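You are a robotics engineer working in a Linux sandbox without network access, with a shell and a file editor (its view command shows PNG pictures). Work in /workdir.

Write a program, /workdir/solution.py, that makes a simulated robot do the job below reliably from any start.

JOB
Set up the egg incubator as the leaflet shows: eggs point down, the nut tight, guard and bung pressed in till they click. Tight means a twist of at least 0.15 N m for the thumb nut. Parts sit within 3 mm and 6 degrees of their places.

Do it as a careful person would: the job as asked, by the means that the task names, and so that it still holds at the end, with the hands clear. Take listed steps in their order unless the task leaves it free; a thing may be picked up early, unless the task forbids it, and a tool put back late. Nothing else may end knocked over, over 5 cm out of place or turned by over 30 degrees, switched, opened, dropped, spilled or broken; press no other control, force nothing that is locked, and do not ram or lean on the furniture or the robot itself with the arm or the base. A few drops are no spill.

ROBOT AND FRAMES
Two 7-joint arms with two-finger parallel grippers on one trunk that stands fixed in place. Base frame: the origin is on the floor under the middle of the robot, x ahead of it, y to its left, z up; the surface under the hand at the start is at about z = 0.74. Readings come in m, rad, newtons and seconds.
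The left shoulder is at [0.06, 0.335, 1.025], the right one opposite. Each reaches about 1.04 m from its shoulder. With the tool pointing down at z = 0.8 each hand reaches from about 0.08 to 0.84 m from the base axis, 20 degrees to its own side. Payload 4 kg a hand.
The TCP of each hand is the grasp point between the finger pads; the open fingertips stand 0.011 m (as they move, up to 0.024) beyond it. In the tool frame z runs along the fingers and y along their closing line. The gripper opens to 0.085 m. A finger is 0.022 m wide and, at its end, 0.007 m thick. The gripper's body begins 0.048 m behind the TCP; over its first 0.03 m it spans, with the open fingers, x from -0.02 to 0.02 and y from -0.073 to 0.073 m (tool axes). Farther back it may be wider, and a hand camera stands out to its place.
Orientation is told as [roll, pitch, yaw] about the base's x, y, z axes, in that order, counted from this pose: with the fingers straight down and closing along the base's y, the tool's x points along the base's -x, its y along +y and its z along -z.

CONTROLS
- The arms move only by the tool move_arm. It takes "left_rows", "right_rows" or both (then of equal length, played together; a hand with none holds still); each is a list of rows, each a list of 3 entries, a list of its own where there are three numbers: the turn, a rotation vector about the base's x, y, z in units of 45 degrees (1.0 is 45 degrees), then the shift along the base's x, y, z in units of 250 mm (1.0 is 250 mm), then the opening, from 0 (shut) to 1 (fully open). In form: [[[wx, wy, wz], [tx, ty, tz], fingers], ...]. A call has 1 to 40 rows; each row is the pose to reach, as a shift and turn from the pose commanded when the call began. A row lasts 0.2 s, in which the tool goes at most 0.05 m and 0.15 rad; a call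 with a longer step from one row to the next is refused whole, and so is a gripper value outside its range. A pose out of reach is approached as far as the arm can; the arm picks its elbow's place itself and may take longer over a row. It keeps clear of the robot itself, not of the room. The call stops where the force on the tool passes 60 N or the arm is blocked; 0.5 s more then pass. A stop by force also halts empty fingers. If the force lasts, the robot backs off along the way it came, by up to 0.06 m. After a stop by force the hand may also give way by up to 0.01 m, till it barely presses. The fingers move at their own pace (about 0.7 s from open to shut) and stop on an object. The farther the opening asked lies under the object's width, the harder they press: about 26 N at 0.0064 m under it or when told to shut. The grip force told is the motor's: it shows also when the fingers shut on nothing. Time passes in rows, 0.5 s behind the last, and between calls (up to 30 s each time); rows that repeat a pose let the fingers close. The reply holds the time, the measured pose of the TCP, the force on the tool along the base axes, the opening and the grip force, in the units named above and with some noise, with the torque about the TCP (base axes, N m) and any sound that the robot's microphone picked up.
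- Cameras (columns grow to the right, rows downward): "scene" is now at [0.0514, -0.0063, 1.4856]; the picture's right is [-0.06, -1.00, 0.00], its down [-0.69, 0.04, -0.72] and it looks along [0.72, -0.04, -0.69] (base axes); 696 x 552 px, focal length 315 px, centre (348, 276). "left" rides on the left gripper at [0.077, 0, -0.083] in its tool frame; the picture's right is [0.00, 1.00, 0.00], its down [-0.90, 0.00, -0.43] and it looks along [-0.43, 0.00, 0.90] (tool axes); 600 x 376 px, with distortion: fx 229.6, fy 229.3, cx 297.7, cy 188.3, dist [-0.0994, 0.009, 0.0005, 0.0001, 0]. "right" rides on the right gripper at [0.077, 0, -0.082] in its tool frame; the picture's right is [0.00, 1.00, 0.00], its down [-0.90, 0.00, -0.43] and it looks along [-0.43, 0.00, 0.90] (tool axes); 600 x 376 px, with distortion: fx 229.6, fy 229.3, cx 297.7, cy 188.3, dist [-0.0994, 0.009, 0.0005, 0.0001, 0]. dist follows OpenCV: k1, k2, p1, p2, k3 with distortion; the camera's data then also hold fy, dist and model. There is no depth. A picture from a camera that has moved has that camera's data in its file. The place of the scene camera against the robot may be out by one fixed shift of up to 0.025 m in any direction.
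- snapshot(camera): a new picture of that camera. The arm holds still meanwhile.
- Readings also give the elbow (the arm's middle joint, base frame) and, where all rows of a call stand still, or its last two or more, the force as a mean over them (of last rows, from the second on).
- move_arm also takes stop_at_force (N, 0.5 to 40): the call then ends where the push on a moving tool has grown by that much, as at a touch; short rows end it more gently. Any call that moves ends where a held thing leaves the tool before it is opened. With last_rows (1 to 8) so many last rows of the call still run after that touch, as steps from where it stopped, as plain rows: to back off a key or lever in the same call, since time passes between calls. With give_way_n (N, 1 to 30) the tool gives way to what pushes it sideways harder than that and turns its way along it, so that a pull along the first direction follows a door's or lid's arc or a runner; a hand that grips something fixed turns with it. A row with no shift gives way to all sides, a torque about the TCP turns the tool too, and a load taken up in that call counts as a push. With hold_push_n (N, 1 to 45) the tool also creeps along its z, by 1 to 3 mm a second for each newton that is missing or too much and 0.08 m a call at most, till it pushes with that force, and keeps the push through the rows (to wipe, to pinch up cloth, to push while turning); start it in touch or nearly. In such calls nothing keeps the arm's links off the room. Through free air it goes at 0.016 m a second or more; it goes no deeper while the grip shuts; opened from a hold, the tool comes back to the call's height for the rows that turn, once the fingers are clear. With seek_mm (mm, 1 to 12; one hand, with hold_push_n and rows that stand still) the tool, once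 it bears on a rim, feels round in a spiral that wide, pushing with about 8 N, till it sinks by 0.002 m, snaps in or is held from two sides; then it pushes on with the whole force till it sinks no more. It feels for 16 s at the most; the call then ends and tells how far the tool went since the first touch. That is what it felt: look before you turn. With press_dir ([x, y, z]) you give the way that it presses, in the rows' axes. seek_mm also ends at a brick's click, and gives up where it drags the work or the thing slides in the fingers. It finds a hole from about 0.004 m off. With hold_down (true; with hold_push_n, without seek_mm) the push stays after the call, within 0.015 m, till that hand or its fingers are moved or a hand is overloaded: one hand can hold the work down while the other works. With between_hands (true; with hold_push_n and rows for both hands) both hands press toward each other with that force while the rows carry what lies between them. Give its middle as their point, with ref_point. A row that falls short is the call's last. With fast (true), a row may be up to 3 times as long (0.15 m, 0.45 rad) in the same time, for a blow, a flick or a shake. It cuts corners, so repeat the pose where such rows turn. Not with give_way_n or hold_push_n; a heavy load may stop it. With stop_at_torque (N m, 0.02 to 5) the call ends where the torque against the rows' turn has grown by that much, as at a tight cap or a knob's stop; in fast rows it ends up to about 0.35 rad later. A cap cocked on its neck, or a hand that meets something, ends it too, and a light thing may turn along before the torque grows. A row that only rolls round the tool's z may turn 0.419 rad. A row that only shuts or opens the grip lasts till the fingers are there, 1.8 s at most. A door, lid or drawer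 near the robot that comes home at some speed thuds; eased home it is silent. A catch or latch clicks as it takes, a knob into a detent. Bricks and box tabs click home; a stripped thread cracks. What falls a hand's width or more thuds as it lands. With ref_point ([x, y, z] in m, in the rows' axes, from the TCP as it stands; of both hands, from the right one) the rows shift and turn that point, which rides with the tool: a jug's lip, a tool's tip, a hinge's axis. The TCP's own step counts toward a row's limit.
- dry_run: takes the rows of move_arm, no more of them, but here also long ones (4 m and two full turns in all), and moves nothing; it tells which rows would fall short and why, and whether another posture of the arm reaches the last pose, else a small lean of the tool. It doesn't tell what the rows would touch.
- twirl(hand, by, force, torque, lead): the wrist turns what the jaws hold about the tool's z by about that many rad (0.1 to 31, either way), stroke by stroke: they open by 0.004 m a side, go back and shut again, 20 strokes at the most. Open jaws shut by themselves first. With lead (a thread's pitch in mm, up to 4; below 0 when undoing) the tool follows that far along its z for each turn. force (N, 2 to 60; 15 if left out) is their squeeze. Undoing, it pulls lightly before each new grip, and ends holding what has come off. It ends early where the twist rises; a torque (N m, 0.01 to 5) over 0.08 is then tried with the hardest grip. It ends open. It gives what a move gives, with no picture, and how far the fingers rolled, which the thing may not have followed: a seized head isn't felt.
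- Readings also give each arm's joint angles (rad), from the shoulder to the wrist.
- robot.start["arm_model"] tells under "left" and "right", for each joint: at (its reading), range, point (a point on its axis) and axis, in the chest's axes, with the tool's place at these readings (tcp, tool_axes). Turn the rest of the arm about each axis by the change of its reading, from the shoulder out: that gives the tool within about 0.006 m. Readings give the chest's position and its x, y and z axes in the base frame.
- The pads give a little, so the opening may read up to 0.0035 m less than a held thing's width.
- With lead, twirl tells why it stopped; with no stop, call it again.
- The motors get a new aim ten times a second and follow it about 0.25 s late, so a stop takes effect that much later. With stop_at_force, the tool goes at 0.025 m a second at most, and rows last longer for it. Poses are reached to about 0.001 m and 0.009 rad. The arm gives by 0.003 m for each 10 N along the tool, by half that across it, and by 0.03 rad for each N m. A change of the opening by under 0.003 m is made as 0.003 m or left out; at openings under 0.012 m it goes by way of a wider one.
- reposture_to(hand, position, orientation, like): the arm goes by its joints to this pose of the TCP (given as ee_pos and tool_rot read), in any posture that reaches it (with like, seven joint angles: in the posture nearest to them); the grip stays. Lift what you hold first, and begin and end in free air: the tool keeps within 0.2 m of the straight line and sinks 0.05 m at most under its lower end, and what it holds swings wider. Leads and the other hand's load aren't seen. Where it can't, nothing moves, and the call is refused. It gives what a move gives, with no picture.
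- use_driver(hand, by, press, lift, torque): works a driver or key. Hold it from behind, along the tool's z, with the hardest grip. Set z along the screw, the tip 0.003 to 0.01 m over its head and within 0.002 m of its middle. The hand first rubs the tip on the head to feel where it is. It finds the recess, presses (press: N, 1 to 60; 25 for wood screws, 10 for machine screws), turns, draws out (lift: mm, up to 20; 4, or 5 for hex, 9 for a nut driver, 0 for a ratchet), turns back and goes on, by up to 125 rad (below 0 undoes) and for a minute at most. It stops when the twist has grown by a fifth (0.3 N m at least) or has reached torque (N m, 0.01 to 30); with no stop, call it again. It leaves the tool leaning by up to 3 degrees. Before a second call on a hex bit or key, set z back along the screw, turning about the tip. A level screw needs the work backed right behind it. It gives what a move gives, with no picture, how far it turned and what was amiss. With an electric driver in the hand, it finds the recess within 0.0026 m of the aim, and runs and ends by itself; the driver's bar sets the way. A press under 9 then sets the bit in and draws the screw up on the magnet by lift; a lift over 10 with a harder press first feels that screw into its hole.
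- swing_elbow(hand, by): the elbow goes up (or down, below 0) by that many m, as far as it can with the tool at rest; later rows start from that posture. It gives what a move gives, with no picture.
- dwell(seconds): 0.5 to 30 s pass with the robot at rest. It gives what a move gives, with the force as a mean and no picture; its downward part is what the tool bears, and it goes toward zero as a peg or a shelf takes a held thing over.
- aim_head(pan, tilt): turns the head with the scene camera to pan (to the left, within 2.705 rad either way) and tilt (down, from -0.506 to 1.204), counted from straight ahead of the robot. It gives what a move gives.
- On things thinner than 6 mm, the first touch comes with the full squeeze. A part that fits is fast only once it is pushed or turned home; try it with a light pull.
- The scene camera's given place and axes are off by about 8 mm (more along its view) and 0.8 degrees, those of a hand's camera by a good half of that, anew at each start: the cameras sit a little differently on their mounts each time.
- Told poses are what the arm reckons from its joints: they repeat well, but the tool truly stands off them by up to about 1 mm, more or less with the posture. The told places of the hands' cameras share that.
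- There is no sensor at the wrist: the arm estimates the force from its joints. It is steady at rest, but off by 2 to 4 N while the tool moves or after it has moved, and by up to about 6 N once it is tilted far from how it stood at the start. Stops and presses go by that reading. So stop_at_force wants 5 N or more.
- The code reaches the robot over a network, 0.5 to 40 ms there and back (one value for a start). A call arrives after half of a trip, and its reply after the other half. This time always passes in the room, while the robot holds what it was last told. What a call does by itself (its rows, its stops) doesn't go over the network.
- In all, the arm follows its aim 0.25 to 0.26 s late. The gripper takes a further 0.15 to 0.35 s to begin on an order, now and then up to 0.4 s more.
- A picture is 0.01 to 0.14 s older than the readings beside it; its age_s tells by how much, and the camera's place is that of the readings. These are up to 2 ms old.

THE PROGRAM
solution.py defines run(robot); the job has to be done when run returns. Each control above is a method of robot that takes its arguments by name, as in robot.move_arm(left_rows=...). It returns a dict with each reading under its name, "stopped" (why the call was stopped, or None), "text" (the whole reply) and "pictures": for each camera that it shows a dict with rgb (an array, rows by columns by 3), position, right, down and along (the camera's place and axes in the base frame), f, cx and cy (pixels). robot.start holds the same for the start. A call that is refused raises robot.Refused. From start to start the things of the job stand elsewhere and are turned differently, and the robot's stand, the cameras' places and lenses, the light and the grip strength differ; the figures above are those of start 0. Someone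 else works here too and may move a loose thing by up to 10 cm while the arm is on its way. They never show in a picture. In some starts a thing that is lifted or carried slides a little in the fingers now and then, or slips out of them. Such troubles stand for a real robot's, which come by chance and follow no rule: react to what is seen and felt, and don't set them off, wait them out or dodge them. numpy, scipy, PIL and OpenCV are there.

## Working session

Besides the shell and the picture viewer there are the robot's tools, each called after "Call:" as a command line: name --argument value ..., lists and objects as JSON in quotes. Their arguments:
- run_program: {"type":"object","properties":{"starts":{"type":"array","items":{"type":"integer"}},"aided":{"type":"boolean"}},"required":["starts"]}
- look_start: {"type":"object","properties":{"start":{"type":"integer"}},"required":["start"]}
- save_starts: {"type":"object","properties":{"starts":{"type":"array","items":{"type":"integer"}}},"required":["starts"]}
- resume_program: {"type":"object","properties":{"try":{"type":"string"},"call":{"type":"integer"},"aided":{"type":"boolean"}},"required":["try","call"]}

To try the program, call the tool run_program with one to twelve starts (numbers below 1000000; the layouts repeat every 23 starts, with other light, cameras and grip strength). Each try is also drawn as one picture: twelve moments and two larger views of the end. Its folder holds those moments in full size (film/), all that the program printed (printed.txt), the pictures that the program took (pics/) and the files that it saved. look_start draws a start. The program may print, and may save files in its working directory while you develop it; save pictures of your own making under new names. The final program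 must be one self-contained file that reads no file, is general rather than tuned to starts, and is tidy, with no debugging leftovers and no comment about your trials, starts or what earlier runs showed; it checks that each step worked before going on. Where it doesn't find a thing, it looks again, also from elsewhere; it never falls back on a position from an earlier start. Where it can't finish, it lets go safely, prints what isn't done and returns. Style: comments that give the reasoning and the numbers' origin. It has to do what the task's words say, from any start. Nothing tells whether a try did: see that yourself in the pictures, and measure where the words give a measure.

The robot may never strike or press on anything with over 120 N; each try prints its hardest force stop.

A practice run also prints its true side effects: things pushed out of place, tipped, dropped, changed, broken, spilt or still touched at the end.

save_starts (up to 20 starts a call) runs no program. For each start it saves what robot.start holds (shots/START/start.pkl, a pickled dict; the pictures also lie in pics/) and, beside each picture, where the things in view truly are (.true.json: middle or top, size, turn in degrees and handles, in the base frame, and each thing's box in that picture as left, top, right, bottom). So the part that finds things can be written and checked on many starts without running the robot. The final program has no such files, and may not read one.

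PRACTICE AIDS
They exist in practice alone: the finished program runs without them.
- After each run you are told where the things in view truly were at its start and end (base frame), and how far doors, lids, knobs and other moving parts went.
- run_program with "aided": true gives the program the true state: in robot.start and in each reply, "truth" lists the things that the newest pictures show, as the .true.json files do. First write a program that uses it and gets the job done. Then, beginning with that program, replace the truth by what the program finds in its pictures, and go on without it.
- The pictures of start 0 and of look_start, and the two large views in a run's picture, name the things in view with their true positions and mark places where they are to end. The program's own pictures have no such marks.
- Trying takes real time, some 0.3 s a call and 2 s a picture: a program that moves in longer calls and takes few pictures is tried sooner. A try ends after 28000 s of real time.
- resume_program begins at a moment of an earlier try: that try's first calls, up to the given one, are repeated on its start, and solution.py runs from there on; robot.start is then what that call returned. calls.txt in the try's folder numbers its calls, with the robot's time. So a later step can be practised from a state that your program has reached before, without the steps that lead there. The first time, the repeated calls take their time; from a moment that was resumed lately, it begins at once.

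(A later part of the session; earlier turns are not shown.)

```bash
cd /workdir && cat src/p3_arm.py
```

```text
# ---------------------------------------------------------------------------------------------------------------
# Moving
# ---------------------------------------------------------------------------------------------------------------

DOWN = np.diag([-1.0, 1.0, -1.0])                       # the tool's axes at roll = pitch = yaw = 0
UPPER_ARM, FOREARM, WRIST = 0.4208, 0.3143, 0.3095      # between the joints of arm_model, and on to the TCP
FULL_OPENING = 85 * MM
ROW_SHIFT, ROW_TURN = 0.042, 0.13                       # a little under what one row may take
SIGHT = np.linspace([77, 0, -83], [15, 0, -10], 8) * MM     # the camera's line of sight to the fingertips
HOVER = 70 * MM                                         # from this high the camera's axis meets the grasp point
PARKED = 0.445, 0.98                                    # so far out and so high, the upper arm leans by 0.35 rad


def tool_axes(angles):
    return Rotation.from_euler('xyz', angles).as_matrix() @ DOWN


def tool_angles(R):
    return Rotation.from_matrix(R @ DOWN).as_euler('xyz')


def rotation_between(R0, R1):
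    return Rotation.from_matrix(R1 @ R0.T).as_rotvec()


def dot(a, b):
    return np.sum(a * b, -1)


def barrier(x, easy, limit):
    """A cost that is 0 up to `easy`, grows to 1 at `limit` and is infinite beyond."""
    return np.where((x - limit) * (limit - easy) > 0, np.inf, ramp(x, easy, limit) ** 2)


def crowding(R, p, points, things):
    """The cost of the hand's points being near things, at each of the poses (R, p); infinite at a touch."""
    world = points @ R.transpose(0, 2, 1) + p[:, None]
    cost = np.where(world[..., 2].min(1) < TABLE + 2.5 * MM, np.inf, 0.0)
    for thing in things:
        near = np.isfinite(cost) & (np.linalg.norm(p - thing.middle, axis=1) < thing.shape.radius + 0.2)
        if near.any():
            gap = thing.gap(world[near], 25 * MM).min(1)
            cost[near] += np.where(gap < 1.5 * MM, np.inf, 5 * (np.exp(-gap / (5 * MM)) - np.exp(-5)))
    return cost


def clearance(R, p, points, things):
    """How far the hand's points are from anything, and from the table, at each of the poses (R, p)."""
    world = points @ R.transpose(0, 2, 1) + p[:, None]
    height = world[..., 2].min(1) - TABLE
    return np.min([thing.gap(world).min(1) for thing in things] + [height], 0), height


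class Arm:
    """One arm with its gripper and camera. R and p are the tool's pose as last told."""

    def __init__(self, robot, side):
        self.robot, self.side, self.camera = robot, side, Camera()
        self.outward = 1 if side == 'left' else -1
        start = robot.start
        self.shoulder = start['chest position'] + np.dot(start['arm_model'][side]['point'][1], start['chest axes'])
        self.read(start)
        self.asked = min(self.opening, FULL_OPENING)
        self.load = None        # the thing in the fingers, in the tool's frame
        self.width = self.grasp = self.illusion = self.origin = None      # of that grip: see Job.take
        self.parked = self.clicked = self.dropped = False

    def read(self, reply):
        self.reply, self.stopped = reply, reply['stopped']
        self.R, self.p = tool_axes(reply[self.side + '_tool_rot']), np.array(reply[self.side + '_ee_pos'])
        self.opening, self.squeeze = reply[self.side + '_opening'], reply[self.side + '_grip_force']
        self.joints = reply[self.side + '_joint angles']

    def call(self, control, **arguments):
        self.parked = False
        try:
            reply = getattr(self.robot, control)(**arguments)
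        except self.robot.Refused as refusal:
            raise Trouble(f'the {self.side} arm refused to move ({refusal})')
        self.read(reply)
        self.dropped |= 'left the tool' in (self.stopped or '')
        self.clicked |= any(line.startswith('heard') and ('snap' in line or 'click' in line)
                            for line in reply['text'].splitlines())

    @property
    def held(self):
        return self.load.moved(self.R, self.p)

    def look(self):
        picture = self.robot.snapshot(camera=self.side)['pictures'][self.side]
        return View(picture, self.camera, self.R, self.p, self.opening, self.load and self.held)

    def posture(self, R, p):
        """For tool poses, with the elbow at its highest: how far the wrist is from the shoulder, and the joints."""
        y, z = R[..., 1], R[..., 2]
        wrist = p - WRIST * z - self.shoulder
        span = np.linalg.norm(wrist, axis=-1)
        heading = np.arctan2(wrist[..., 1], wrist[..., 0])
        elbow = np.arccos(np.clip((span ** 2 - UPPER_ARM ** 2 - FOREARM ** 2) / (2 * UPPER_ARM * FOREARM), -1, 1))
        rise = np.arcsin(wrist[..., 2] / span)
        rise = rise + np.arctan2(FOREARM * np.sin(elbow), UPPER_ARM + FOREARM * np.cos(elbow))
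        level = np.stack([np.cos(heading), np.sin(heading), 0 * heading], -1)
        forearm = level * np.cos(rise - elbow)[..., None] + UP * np.sin(rise - elbow)[..., None]
        hinge, across = np.cross(forearm, z), np.cross(UP, level)
        roll = np.arctan2(dot(np.cross(across, hinge), forearm), dot(across, hinge))
        bend = np.arccos(np.clip(dot(forearm, z), -1, 1))
        twist = np.arctan2(dot(np.cross(hinge, y), z), -dot(hinge, y))
        return span, heading, np.pi / 2 - rise, elbow, roll, bend, twist

    def strain(self, R, p):
        """The cost of holding the tool at these poses; the limits leave room for the elbow to be elsewhere."""
        span, heading, _, _, roll, bend, twist = self.posture(R, p)
        return (3 * barrier(span, 0.68, 0.728) + barrier(span, 0.42, 0.3)
                + 2 * barrier(-self.outward * heading, 35 * DEG, 62 * DEG)      # across the trunk
                + 2 * barrier(bend, 1.75, 1.96) + 2 * barrier(bend * np.cos(roll), 0.7, 0.25)
                + 2 * barrier(np.abs(twist), 1.9, 2.7))

    def effort(self, R, p, points, things):
        """The cost of working at these poses, coming from straight above."""
        cost = self.strain(R, p) / 2 + self.strain(R, p + HOVER * UP) / 2
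        # An upright tool sees best, and level jaws don't press a thing into what it stands on.
        cost += 3 * barrier(np.arccos(np.clip(-R[:, 2, 2], -1, 1)), 0, 56 * DEG)
        cost += 3 * barrier(np.abs(R[:, 2, 1]), 0, np.sin(32 * DEG))
        possible = np.isfinite(cost)
        cost[possible] += crowding(R[possible], p[possible], points, things)
        sight = SIGHT @ R.transpose(0, 2, 1) + p[:, None]
        cost += 5 * np.any([thing.gap(sight).min(1, initial=1) < 3 * MM for thing in things], 0)
        return cost

    def follow(self, poses, **options):
        """Plays poses that are one row apart; tells whether the tool came to the last."""
        while poses:
            # A row's turn counts from where its call began, so a call has to end before half a turn.
            axes = [self.R] + [R for R, _ in poses[:40]]
            turned = np.cumsum([np.linalg.norm(rotation_between(a, b)) for a, b in zip(axes, axes[1:])])
            part, poses = poses[:np.sum(turned < 2.8)], poses[np.sum(turned < 2.8):]
            rows = [[(rotation_between(self.R, R) / (45 * DEG)).tolist(), ((p - self.p) / 0.25).tolist(),
                     self.asked / FULL_OPENING] for R, p in part]
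            self.call('move_arm', **{self.side + '_rows': rows}, **options)
            R, p = part[-1]
            short, askew = np.linalg.norm(p - self.p), np.linalg.norm(rotation_between(self.R, R))
            if self.stopped or short > 6 * MM or askew > 0.02:
                return False
        return True

    def move(self, R, p, step=20 * MM, **options):
        """Goes straight to a pose, `step` in each row."""
        shift, rotation = p - self.p, rotation_between(self.R, R)
        count = int(max(np.linalg.norm(shift) / step, np.linalg.norm(rotation) / (step * ROW_TURN / ROW_SHIFT))) + 1
        shares = np.r_[np.arange(1, count + 1) / count, 1]
        return self.follow([(turn(rotation * s) @ self.R, self.p + shift * s) for s in shares], **options)

    def descend(self, R, p, heights):
        """Comes down over p by stages. Each takes out the error of the last, and the joints keep their sense,
        whereas going back and forth would leave up to 1 mm of play each time."""
        for height in heights:
            self.move(R, p + height * UP)

    def rise(self, by=HOVER):
        """Goes straight up, and draws in toward the shoulder if the arm is too short for that."""
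        p = self.p + by * UP
        inward = unit((self.shoulder - p) * [1, 1, 0])
        while by > 0 and self.posture(self.R, p)[0] > 0.732:
            p = p + 2 * MM * inward
        return self.move(self.R, p, 15 * MM)

    def set_opening(self, opening):
        self.asked = float(np.clip(opening, 0, FULL_OPENING))
        self.follow([(self.R, self.p)])

    def points(self):
        """Points on the hand and on its load, in the tool's frame."""
        points = [hand_points(self.opening)[::2], hand_points(self.asked)[1::2]]
        if self.load:
            shape = self.load.shape
            points += [skin(c, h, 15 * MM) @ self.load.R.T + self.load.p for c, h in zip(shape.centres, shape.halves)]
        return np.vstack(points)

    def route(self, R, p, things):
        """The cheapest of some ways to a pose: up, across while turning, and down, drawn in as far as is needed."""
        start, change = tool_angles(self.R), tool_angles(R) - tool_angles(self.R)
        # The last joint can't pass half a turn either way, which decides the way round for the yaw.
        (_, heading, *_), (_, new_heading, *_, twist) = self.posture(self.R, self.p), self.posture(R, p)
        expected = twist + self.outward * self.joints[6] + new_heading - heading
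        change[2] = expected + wrap(change[2] - expected)
        points = self.points()
        ends, best = np.array([self.p, p]), (np.inf, None)
        inward = unit((self.shoulder - ends) * [1, 1, 0])
        leeway = np.maximum(np.linalg.norm(self.shoulder - ends, axis=1) - 0.35, 0)
        for detour, lift, draw in sorted((lift + draw / 2, lift, draw) for lift in (0, 0.02, 0.04, 0.07, 0.1, 0.14, 0.2)
                                         for draw in (0, 0.03, 0.07, 0.12, 0.2)):
            if 20 * detour >= best[0]:
                break
            corner = ends + inward * np.minimum(draw, leeway)[:, None]
            corner[:, 2] = np.maximum(ends[:, 2], ends[:, 2].min() + lift)
            angles, places, crossing = [], [], []
            for a, b, s0, s1 in ((self.p, corner[0], 0, 0), (corner[0], corner[1], 0, 1), (corner[1], p, 1, 1)):
                count = max(np.linalg.norm(b - a) / ROW_SHIFT, np.abs(change).sum() * (s1 - s0) / ROW_TURN)
                if count > 0.02:
                    # Each leg's last pose comes twice, so that the arm doesn't cut the corner.
                    s = np.r_[np.arange(1, int(count) + 2) / (int(count) + 1), 1][:, None]
                    angles.append(start + change * (s0 + (s1 - s0) * s)), places.append(a + (b - a) * s)
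                    crossing += [s1 > s0] * len(s)
            if not places:
                return [(R, p)]
            axes, places = tool_axes(np.vstack(angles)), np.vstack(places)
            span, _, upper, _, roll, bend, _ = self.posture(axes, places)
            gap, height = clearance(axes, places, points, things)
            # Something may have been moved unseen, so the way across passes over the tallest loose thing, an egg.
            low = height[crossing].min(initial=1)
            cost = (20 * detour + 40 * np.exp(-gap.min() / (8 * MM)) + 8 * np.exp(-gap / (10 * MM)).sum()
                    + 8 * ramp(low, 80 * MM, 50 * MM) + 100 * max(0.1 - upper.min(), 0)       # see unwind
                    + 10 * ramp(span, 0.715, 0.74).max() ** 2 + 50 * (span > 0.735).sum()
                    + 10 * ramp(bend, 1.85, 2.05).max() ** 2 + 10 * ramp(bend * np.cos(roll), 0.5, 0.1).max() ** 2)
            if gap.min() > 2 * MM and cost < best[0]:
                best = cost, list(zip(axes, places))
        if best[1] is None:
            raise Trouble(f'there is no free way for the {self.side} hand')
        return best[1]

    def travel(self, R, p, things):
        """Goes to a pose over the things. The controller lets the elbow drift, which may leave the tool short."""
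        for _ in range(4):
            if clearance(self.R[None], self.p[None], self.points(), things)[0] < 4 * MM:
                self.rise(25 * MM)
        for retry in range(3):
            if retry == 2 or self.joints[1] < -0.1:
                self.unwind(things)
            elif retry == 1:
                self.call('swing_elbow', hand=self.side, by=0.1)
            arrived = self.follow(self.route(R, p, things))
            self.check_load()
            if arrived:
                return
        raise Trouble(f'the {self.side} arm did not reach {np.round(p, 2)}')

    def aside(self, distance, height):
        """An upright tool pose out of the other arm's way, this far from the shoulder, with the wrist untwisted."""
        heading = self.outward * 40 * DEG
        xy = self.shoulder[:2] + distance * np.array([np.cos(heading), np.sin(heading)])
        return tool_axes([0, 0, heading + np.pi]), np.r_[xy, height]

    def park(self, things):
        if not self.parked:
            self.travel(*self.aside(*PARKED), things)
            self.parked = True

    def unwind(self, things):
        """Gives the arm its usual posture back.

        Where the upper arm is upright, joints 1 and 3 share an axis. Passing there, the shoulder may flip over, after
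        which joint 1 runs into its end; and only there can it be turned back without the tool swinging wide.
        """
        self.follow(self.route(*self.aside(0.3, 1.03), things))
        self.check_load()
        self.call('swing_elbow', hand=self.side, by=0.2)
        R, p = self.aside(*PARKED)
        _, heading, upper, elbow, _, bend, _ = self.posture(R, p)
        with contextlib.suppress(Trouble):      # if this is refused, the present posture may still do
            self.call('reposture_to', hand=self.side, position=p.tolist(), orientation=tool_angles(R).tolist(),
                      like=[float(q) for q in (-self.outward * heading, upper, 0, elbow, 0, bend, 0)])

    def lost_load(self):
        """Empty fingers go on to the opening asked, where the motor's force ends unless they are shut."""
        return self.load is not None and (self.dropped or self.squeeze < 4 or self.opening < self.width - 4.5 * MM)

    def check_load(self):
        if self.lost_load():
            raise Trouble(f'the {self.load.kind} slipped out of the fingers')


# ---------------------------------------------------------------------------------------------------------------
# Choosing how to take and set down a thing
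# ---------------------------------------------------------------------------------------------------------------

# Where a kind is gripped (mm): the place on its axis, its width there, how far past it the fingertips should reach.
# The second places on pot, nut and bung keep the fingers off the table when such a part has fallen upside down.
GRIPS = {'pot': [((0, 0, 26), 46, 12), ((0, 0, 13), 46, 9)], 'guard': [((0, 0, 19), 16, 7)],
         'plate': [((-31, 0, 22), 16, 12)], 'nut': [((0, 0, 15), 26, 6), ((0, 0, 9.5), 26, 6)],
         'egg': [((0, 0, EGG_WAIST), 42.6, 9)], 'cover': [((0, 0, 80), 12, 8)],
         'bung': [((0, 0, 14), 26.6, 5), ((0, 0, 7.5), 26.6, 6)],
         'thermometer': [((0, 0, 39.7), 30, 5), ((0, 0, 14), 3.2, 6)]}
# A part that has rolled against something leaves no room for a finger beside it, but can be taken by its ends.
# Of the thermometer it is the ends of the head, with one finger above the stem.
END_GRIPS = {'pot': ((0, 0, 18), 36, 9), 'nut': ((0, 0, 11), 22, 9), 'egg': ((0, 0, 28.5), 56.5, 9),
             'bung': ((0, 0, 10), 20, 9), 'thermometer': ((0, 0, 39.7), 13.5, -4)}
SPINS = np.arange(0, 360, 15) * DEG
ROOM = 12 * MM, 7 * MM      # how much wider than a thing the fingers open to take it, and to let it go


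def is_round(kind):
    return kind not in ('plate', 'cover')


class Holds:
    """All the ways to hold a kind of thing, as tool poses in its frame, indexed by [way, spin about its axis].

    If they can, the jaws close across the thing's axis: then the tool can lean without tilting the thing.
    """

    def __init__(self, kind):
        spins = np.array([0, np.pi]) if kind == 'cover' else SPINS
        grips = [(*grip, 0, pitch, k) for k, grip in enumerate(GRIPS[kind]) for pitch in np.arange(-180, 180, 7.5)]
        if kind in END_GRIPS:
            grips += [(*END_GRIPS[kind], roll, 0, 4) for roll in (-90, 90)]
        ways = [(np.array(centre) * MM, width * MM, depth * share * MM, roll * DEG, pitch * DEG,
                 cost + 3 * (1 - share) ** 2)
                for centre, width, depth, roll, pitch, cost in grips for share in (1, 0.65, 0.35)]
        self.centre, self.width, depth, roll, self.pitch, cost = map(np.array, zip(*ways))
        angles = np.stack(np.broadcast_arrays(roll[:, None], self.pitch[:, None], spins), -1)
        self.R = tool_axes(angles.reshape(-1, 3)).reshape(len(ways), len(spins), 3, 3)
        beyond = depth - np.array([finger_reach(width) for width in self.width])
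        self.p = self.centre[:, None] + self.R[..., 2] * beyond[:, None, None]
        self.cost = np.repeat(cost[:, None], len(spins), 1)
        if kind == 'plate':
            # Jaws that close along the plate keep it from tipping about its post, and the camera then sees past
            # its side; over its long end the camera would see nothing else.
            self.cost += 2 * self.R[..., 0, 0] ** 2 + 3 * ramp(self.R[..., 0, 0], 0.3, 0.7)
        for way, width in enumerate(self.width):
            # The hand must be clear of the rest of the thing; for a round thing one spin tells for all.
            some = slice(1) if is_round(kind) else slice(None)
            world = open_hand(width, ROOM[1]) @ self.R[way, some].transpose(0, 2, 1) + self.p[way, some, None]
            self.cost[way] += np.where(SHAPES[kind].distance(world).min(1) < 1.5 * MM, np.inf, 0)

    def efforts(self, arms, thing, others, room):
        """The cost of each hold on the thing where it is, indexed by [arm, way, spin]."""
        R, p = thing.R @ self.R, thing.p + self.p @ thing.R.T
        cost = np.full((len(arms),) + self.cost.shape, np.inf)
        for width in np.unique(self.width):
            chosen = np.isfinite(self.cost) & (self.width == width)[:, None] & (R[..., 2, 2] < -0.5)
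            for k, arm in enumerate(arms):
                cost[k][chosen] = arm.effort(R[chosen], p[chosen], open_hand(width, room), others)
        return cost


@functools.lru_cache(None)
def open_hand(width, room):
    """The hand's points around a thing; the fingertips are taken as far out as they come when they close."""
    return hand_points(width + room) + UP * (finger_reach(width) - finger_reach(width + room))


holds_of = functools.lru_cache(None)(Holds)


class Plan:
    """The best hand and hold to bring a thing to a goal, given the efforts at both ends."""

    def __init__(self, arms, thing, goal, taking, setting):
        holds = holds_of(thing.kind)
        total = taking + holds.cost + (setting.min(2, keepdims=True) if is_round(thing.kind) else setting)
        total += np.array([0.3 * arm.parked for arm in arms])[:, None, None]
        k, way, spin = np.unravel_index(np.argmin(total), total.shape)
        self.thing, self.goal, self.arm, self.cost = thing, goal, arms[k], total[k, way, spin]
        self.R, self.p = holds.R[way, spin], holds.p[way, spin]
        self.width, self.centre = holds.width[way], holds.centre[way]

    def tool(self):
        return self.thing.R @ self.R, self.thing.p + self.thing.R @ self.p


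def free_spots(thing, others, near, count):
    """Roomy places on the table, well within both arms' reach, from `near` outward."""
    grid = np.mgrid[0.32:0.63:0.02, -0.5:0.36:0.02, TABLE + 0.015:TABLE + 1].reshape(3, -1).T
    room = np.min([other.distance(grid) for other in others], 0) - thing.shape.radius
    merit = np.where(room > 15 * MM, np.minimum(room, 0.09) - 0.12 * np.linalg.norm(grid - near, axis=1), -np.inf)
    spots = []
    while len(spots) < count and np.isfinite(merit.max()):
        spots.append(grid[np.argmax(merit), :2])
        merit[np.linalg.norm(grid[:, :2] - spots[-1], axis=1) < 0.15] = -np.inf
    return spots


def resting_places(thing, others, near):
    """Poses in which the thing can be put down for a fresh grip."""
    places = []
    for xy in free_spots(thing, others, near, 3):
        for tilt, height in RESTS.get(thing.kind, [(0, thing.shape.middle[2] / MM)]):
            # It is put down upright, on its side, or as it is; but an egg isn't stood on its point on the bare table.
            if 75 < tilt <= 90 or (abs(tilt * DEG - thing.tilt) < 0.2 if tilt else thing.kind != 'egg'):
                turnable = 0 < tilt < 180 or not is_round(thing.kind)
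                places += [resting(thing.kind, xy, yaw, (tilt, height)) for yaw in (SPINS[::3] if turnable else [0])]
    return places + holder_seats(thing.kind, others)


def plan_move(arms, parts, goals, things, failed):
    """The best next move toward getting one of the parts into one of the goals (the first is preferred).

    Where no single hold serves at both ends, the move ends at a resting place from which the next one can.
    Holds like the failed ones, tool poses (R, p), are shunned. There is no plan if no part can be taken.
    """
    holds = holds_of(parts[0].kind)

    def efforts(thing, part, room):
        return holds.efforts(arms, thing, [t for t in things if t is not part], room)

    @functools.lru_cache(None)
    def setting(k, inside):
        # A part that is in the incubator already, but badly, isn't in its own way.
        cost = efforts(goals[k].released(), inside, ROOM[1]) + goals[k].reluctance
        if goals[k].kind == 'thermometer':
            cost += 1.5 * ramp(holds.pitch, 5 * DEG, 30 * DEG)[:, None]     # the head would hide the stem
        return cost

    def shunned(part):
        return sum(8 * (np.sum(part.R @ holds.R * R, (2, 3)) > 1 + 2 * np.cos(40 * DEG))
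                   for R, p in failed if np.linalg.norm(p - part.middle) < 60 * MM)

    def onward(part, taking):
        inside = part if any(np.linalg.norm(part.p - goal.p) < 0.15 for goal in goals) else None
        best = None
        for k, goal in enumerate(goals):
            plan = Plan(arms, part, goal, taking, setting(k, inside))
            best = plan if best is None or plan.cost < best.cost else best
            if best.cost < 5:
                break
        return best

    for room in ROOM:
        takings = [efforts(part, part, room) + shunned(part) for part in parts]
        plans = [onward(part, taking) for part, taking in zip(parts, takings)]
        for k, part in enumerate(parts):
            # An awkward direct move is weighed against two easy ones, but not while another part goes easily.
            if plans[k].cost > 12 and (part.tilt > 0.5 or min(plan.cost for plan in plans) > 12):
                for place in resting_places(part, [t for t in things if t is not part], (part.p + goals[0].p) / 2):
                    there = efforts(place, part, ROOM[0])
                    plan = Plan(arms, part, place, takings[k], there)
                    if plan.cost + 4 < plans[k].cost:
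                        # If no move leads on from there either, it still helps that the part is more upright,
                        # or at least out in the open somewhere else.
                        righted, elsewhere = part.tilt - place.tilt, np.linalg.norm(part.p - place.p) > 0.08
                        hope = 40 if righted > 0.7 else 80 if righted > -0.7 and elsewhere else np.inf
                        plan.cost += 4 + min(onward(part, there).cost, hope)
                        plans[k] = min(plans[k], plan, key=lambda p: p.cost)
        # Lying parts go first: the tool has to lean to set them upright, which takes room.
        best = min(plans, key=lambda plan: plan.cost - 20 * (plan.thing.tilt > 0.5))
        if np.isfinite(best.cost):
            best.room = room
            return best
    return None
```

```bash
cd /workdir && sed -n 285,345p src/p4_job.py; echo ------; tail -60 solution.py; cat build.sh; cat dev/press.py
```

```text
                      thing.R[:, 2] * (2.3 if thing.kind == 'plate' else 0.3)] * DEG
        lever = thing.middle - (thing.p + thing.R @ arm.grasp)
        freedom = np.block([[shifts, np.cross(turns.T, lever).T], [np.zeros((3, 3)), turns]])
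        others, held, poses = [t for t in self.things if t is not thing], view.held, []
        view.held = None
        for slid in (0, 5 * MM, 10 * MM):
            poses.append(thing.copy())
            poses[-1].shift(slid * down)
            if fit(poses[-1], [view], others, (6, 4, 2.5, 1.5), freedom) > 0.75:
                break
        view.held = held
        best = max(poses, key=lambda t: t.score - 0.05 * poses.index(t))
        return np.array([best.middle - thing.middle, rotation_between(thing.R, best.R)]) @ arm.R

    def look_at_load(self, arm):
        """Takes a picture, and measures in it whether the load has slid or turned between the fingers.

        One picture tells depth and tilt badly, but it errs alike each time: its error at the grasp is taken off.
        """
        arm.check_load()
        view = arm.look()
        slipped = arm.load.copy()
        slipped.shift(*self.apparent_slip(arm, view.held, view) - arm.illusion)
        # Light and background alone move an edge by up to half a pixel.
        if outline_shift(view, view.held, slipped.moved(arm.R, arm.p)) > 0.8:
            arm.load = slipped
            view.held = arm.held
        return view

    def spun_for(self, arm, goal):
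        """The turn about its own axis with which the load goes most easily into the goal's pose, and that cost."""
        spins = turn(np.outer(SPINS if is_round(goal.kind) else [0], UP))
        R = goal.R @ spins @ arm.load.R.T
        cost = arm.effort(R, goal.p - R @ arm.load.p, open_hand(arm.width, ROOM[1]), self.things)
        return spins[np.argmin(cost)], cost.min()

    def tool_for(self, arm, goal, spin, above=0):
        R = goal.R @ spin @ arm.load.R.T
        return R, goal.p + above * UP - R @ arm.load.p

    def let_go(self, arm):
        """Opens the fingers just enough to free the load, and returns it as a thing on the table."""
        part, arm.load = arm.held, None
        arm.set_opening(arm.width + ROOM[1])
        self.things.append(part)
        return part

    def rest(self, arm, place):
        """Puts the load down on the table, for a fresh grip."""
        spin, _ = self.spun_for(arm, place)
        self.go(arm, *self.tool_for(arm, place, spin, HOVER))
        self.look_at_load(arm)
        if not arm.move(*self.tool_for(arm, place, spin, 6 * MM), 4 * MM, stop_at_force=7) \
                and arm.held.p[2] > place.p[2] + 10 * MM:
            raise Trouble(f'something is in the way of putting the {place.kind} down')
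        arm.move(*self.tool_for(arm, place, spin, -1 * MM), 1 * MM, stop_at_force=5)
        part = self.let_go(arm)
        part.R, part.p = place.R, place.p
        arm.rise()

    def set_aside(self, arm):
------
        return tight and seat.renewed().holds(nut)

    def finish(self):
        """Leaves the hands empty and clear of the work."""
        for arm in self.arms:
            try:
                if arm.load and not arm.lost_load():
                    self.set_aside(arm)
                arm.load = None
                arm.park(self.things)
            except Trouble as trouble:
                print(f'Could not tidy up: {trouble}.')

    def steps(self):
        return [('finding the parts', self.survey),
                ('the pot', lambda: self.install('pot')),
                ('the guard', lambda: self.install('guard', self.press_home)),
                ('the egg plate', lambda: self.install('plate')),
                ('the thumb nut', lambda: self.install('nut', self.tighten)),
                *[(f'egg {n}', lambda: self.install('egg')) for n in range(1, 7)],
                ('the cover', lambda: self.install('cover')),
                ('the bung', lambda: self.install('bung', self.press_home)),
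                ('the thermometer', lambda: self.install('thermometer'))]


def run(robot):
    job = Job(robot)
    steps = job.steps()
    for k, (_, step) in enumerate(steps):
        try:
            step()
        except Trouble as trouble:
            print(f'Stopped: {trouble}. Not done: {", ".join(name for name, _ in steps[k:])}.')
            break
    else:
        print('The incubator is set up.')
    job.finish()

def run(robot):
    right,left=Arm(robot,'right'),Arm(robot,'left')
    left.park([])
    arm=right; arm.set_opening(0)
    for xy,pitch in (((0.36,-0.56),0),((0.38,0.04),0),((0.45,0.17),0),((0.47,0.25),16)):
        away=np.array(xy)-arm.shoulder[:2]; u=np.r_[unit(away),0]
        R=tool_axes([0,pitch*DEG,np.arctan2(away[1],away[0])+np.pi])
        tip=np.r_[xy,TABLE]
        p=tip-R[:,2]*finger_reach(0)+R[:,0]*11*MM*np.sign(R[2,0].round(2))
        arm.travel(R,p+0.15*UP,[])
        for slant in (0,0.2,0.4):
            arm.descend(R,p,[20*MM,10*MM,4*MM])
            arm.call('dwell',seconds=0.6); p0,F0,R0=arm.p,np.array(arm.reply['right_force']),arm.R
            d=np.linalg.norm(away); depth=22*(0.2+1.33*d*d)*MM
            poses=[(R,p+UP*z*MM) for z in (3,2,1,0)]+[(R,p-s*depth*(UP+slant*u)) for s in np.r_[np.linspace(0,1,14)[1:],1,1]]
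            arm.follow(poses,stop_at_force=40)
            arm.call('dwell',seconds=0.6); F=np.array(arm.reply['right_force'])-F0
            print(f'd {d:.3f} slant {slant} depth {depth*1e3:.1f} slide {(arm.p-p0)@u*1e3:.1f} dz {(arm.p-p)[2]*1e3:.1f} Frad {F@u:.1f} Fz {F[2]:.1f} elbow {(np.array(arm.reply["right_elbow"])-arm.shoulder)@u:.3f} {arm.reply["right_elbow"][2]:.3f} rot {np.linalg.norm(rotation_between(R0,arm.R))/DEG:.1f}')
            back=[(R,s*depth*(UP+slant*u)) for s in np.linspace(0,1,6)[1:]]
            robot_rows=[[[0,0,0],(v/0.25).tolist(),0] for _,v in back]+[[[0,0,0],((back[-1][1]+20*MM*UP)/0.25).tolist(),0]]
            arm.call('move_arm',right_rows=robot_rows)
        arm.rise(0.13)
#!/bin/bash
# build.sh [dev]  -> solution.py
cd /workdir
cat src/p1_shapes.py src/p2_vision.py src/p3_arm.py src/p4_job.py > solution.py
if [ "$1" = dev ]; then cat src/dev_hooks.py >> solution.py; fi
python3 -m py_compile solution.py && wc -l solution.py
import re,glob,sys,numpy as np
rows=[]
for f in sorted(sum([glob.glob(f'/workdir/runs/{g}/log.txt') for g in sys.argv[1:]],[])):
    prev=None
    for l in open(f):
        m=re.search(r'\. move_ ([lr]) (\d+) (\{.*?\})? ?\(([^)]*)\) \(([^)]*)\) F \(([^)]*)\)',l)
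        if not m: continue
        p,r,F=[np.array([float(x) for x in m[i].split(',')]) for i in(4,5,6)]
        if m[3] and re.search(r"force': (28|40)",m[3]):
            sh=np.array([60,335*(1 if m[1]=='l' else -1)]); u=p[:2]-sh; d=np.linalg.norm(u); u/=d; t=np.array([-u[1],u[0]])
            dp=p-prev[0]; dF=F-prev[2]
            rows.append((d,f.split('/')[3],m[1],'bung' if p[2]>870 else 'guard',prev[1][1],r[1]-prev[1][1],dp[:2]@u,dp[:2]@t,dp[2],dF[:2]@u,dF[:2]@t,dF[2],int(m[2]),'stop' if 'stopped' in l else '','snap' if 'snap' in l else 'NONE'))
        prev=p,r,F
for r in sorted(rows):
    if not r[13] or r[14]=='NONE' or r[0]>640: print('%4.0f %-13s %s %-5s pitch %5.1f %+.1f slide rad %5.1f tan %5.1f dz %5.1f F rad %5.1f tan %5.1f z %5.1f rows %d %s %s'%r)
print(len(rows),sum(r[14]=='NONE' for r in rows))
```

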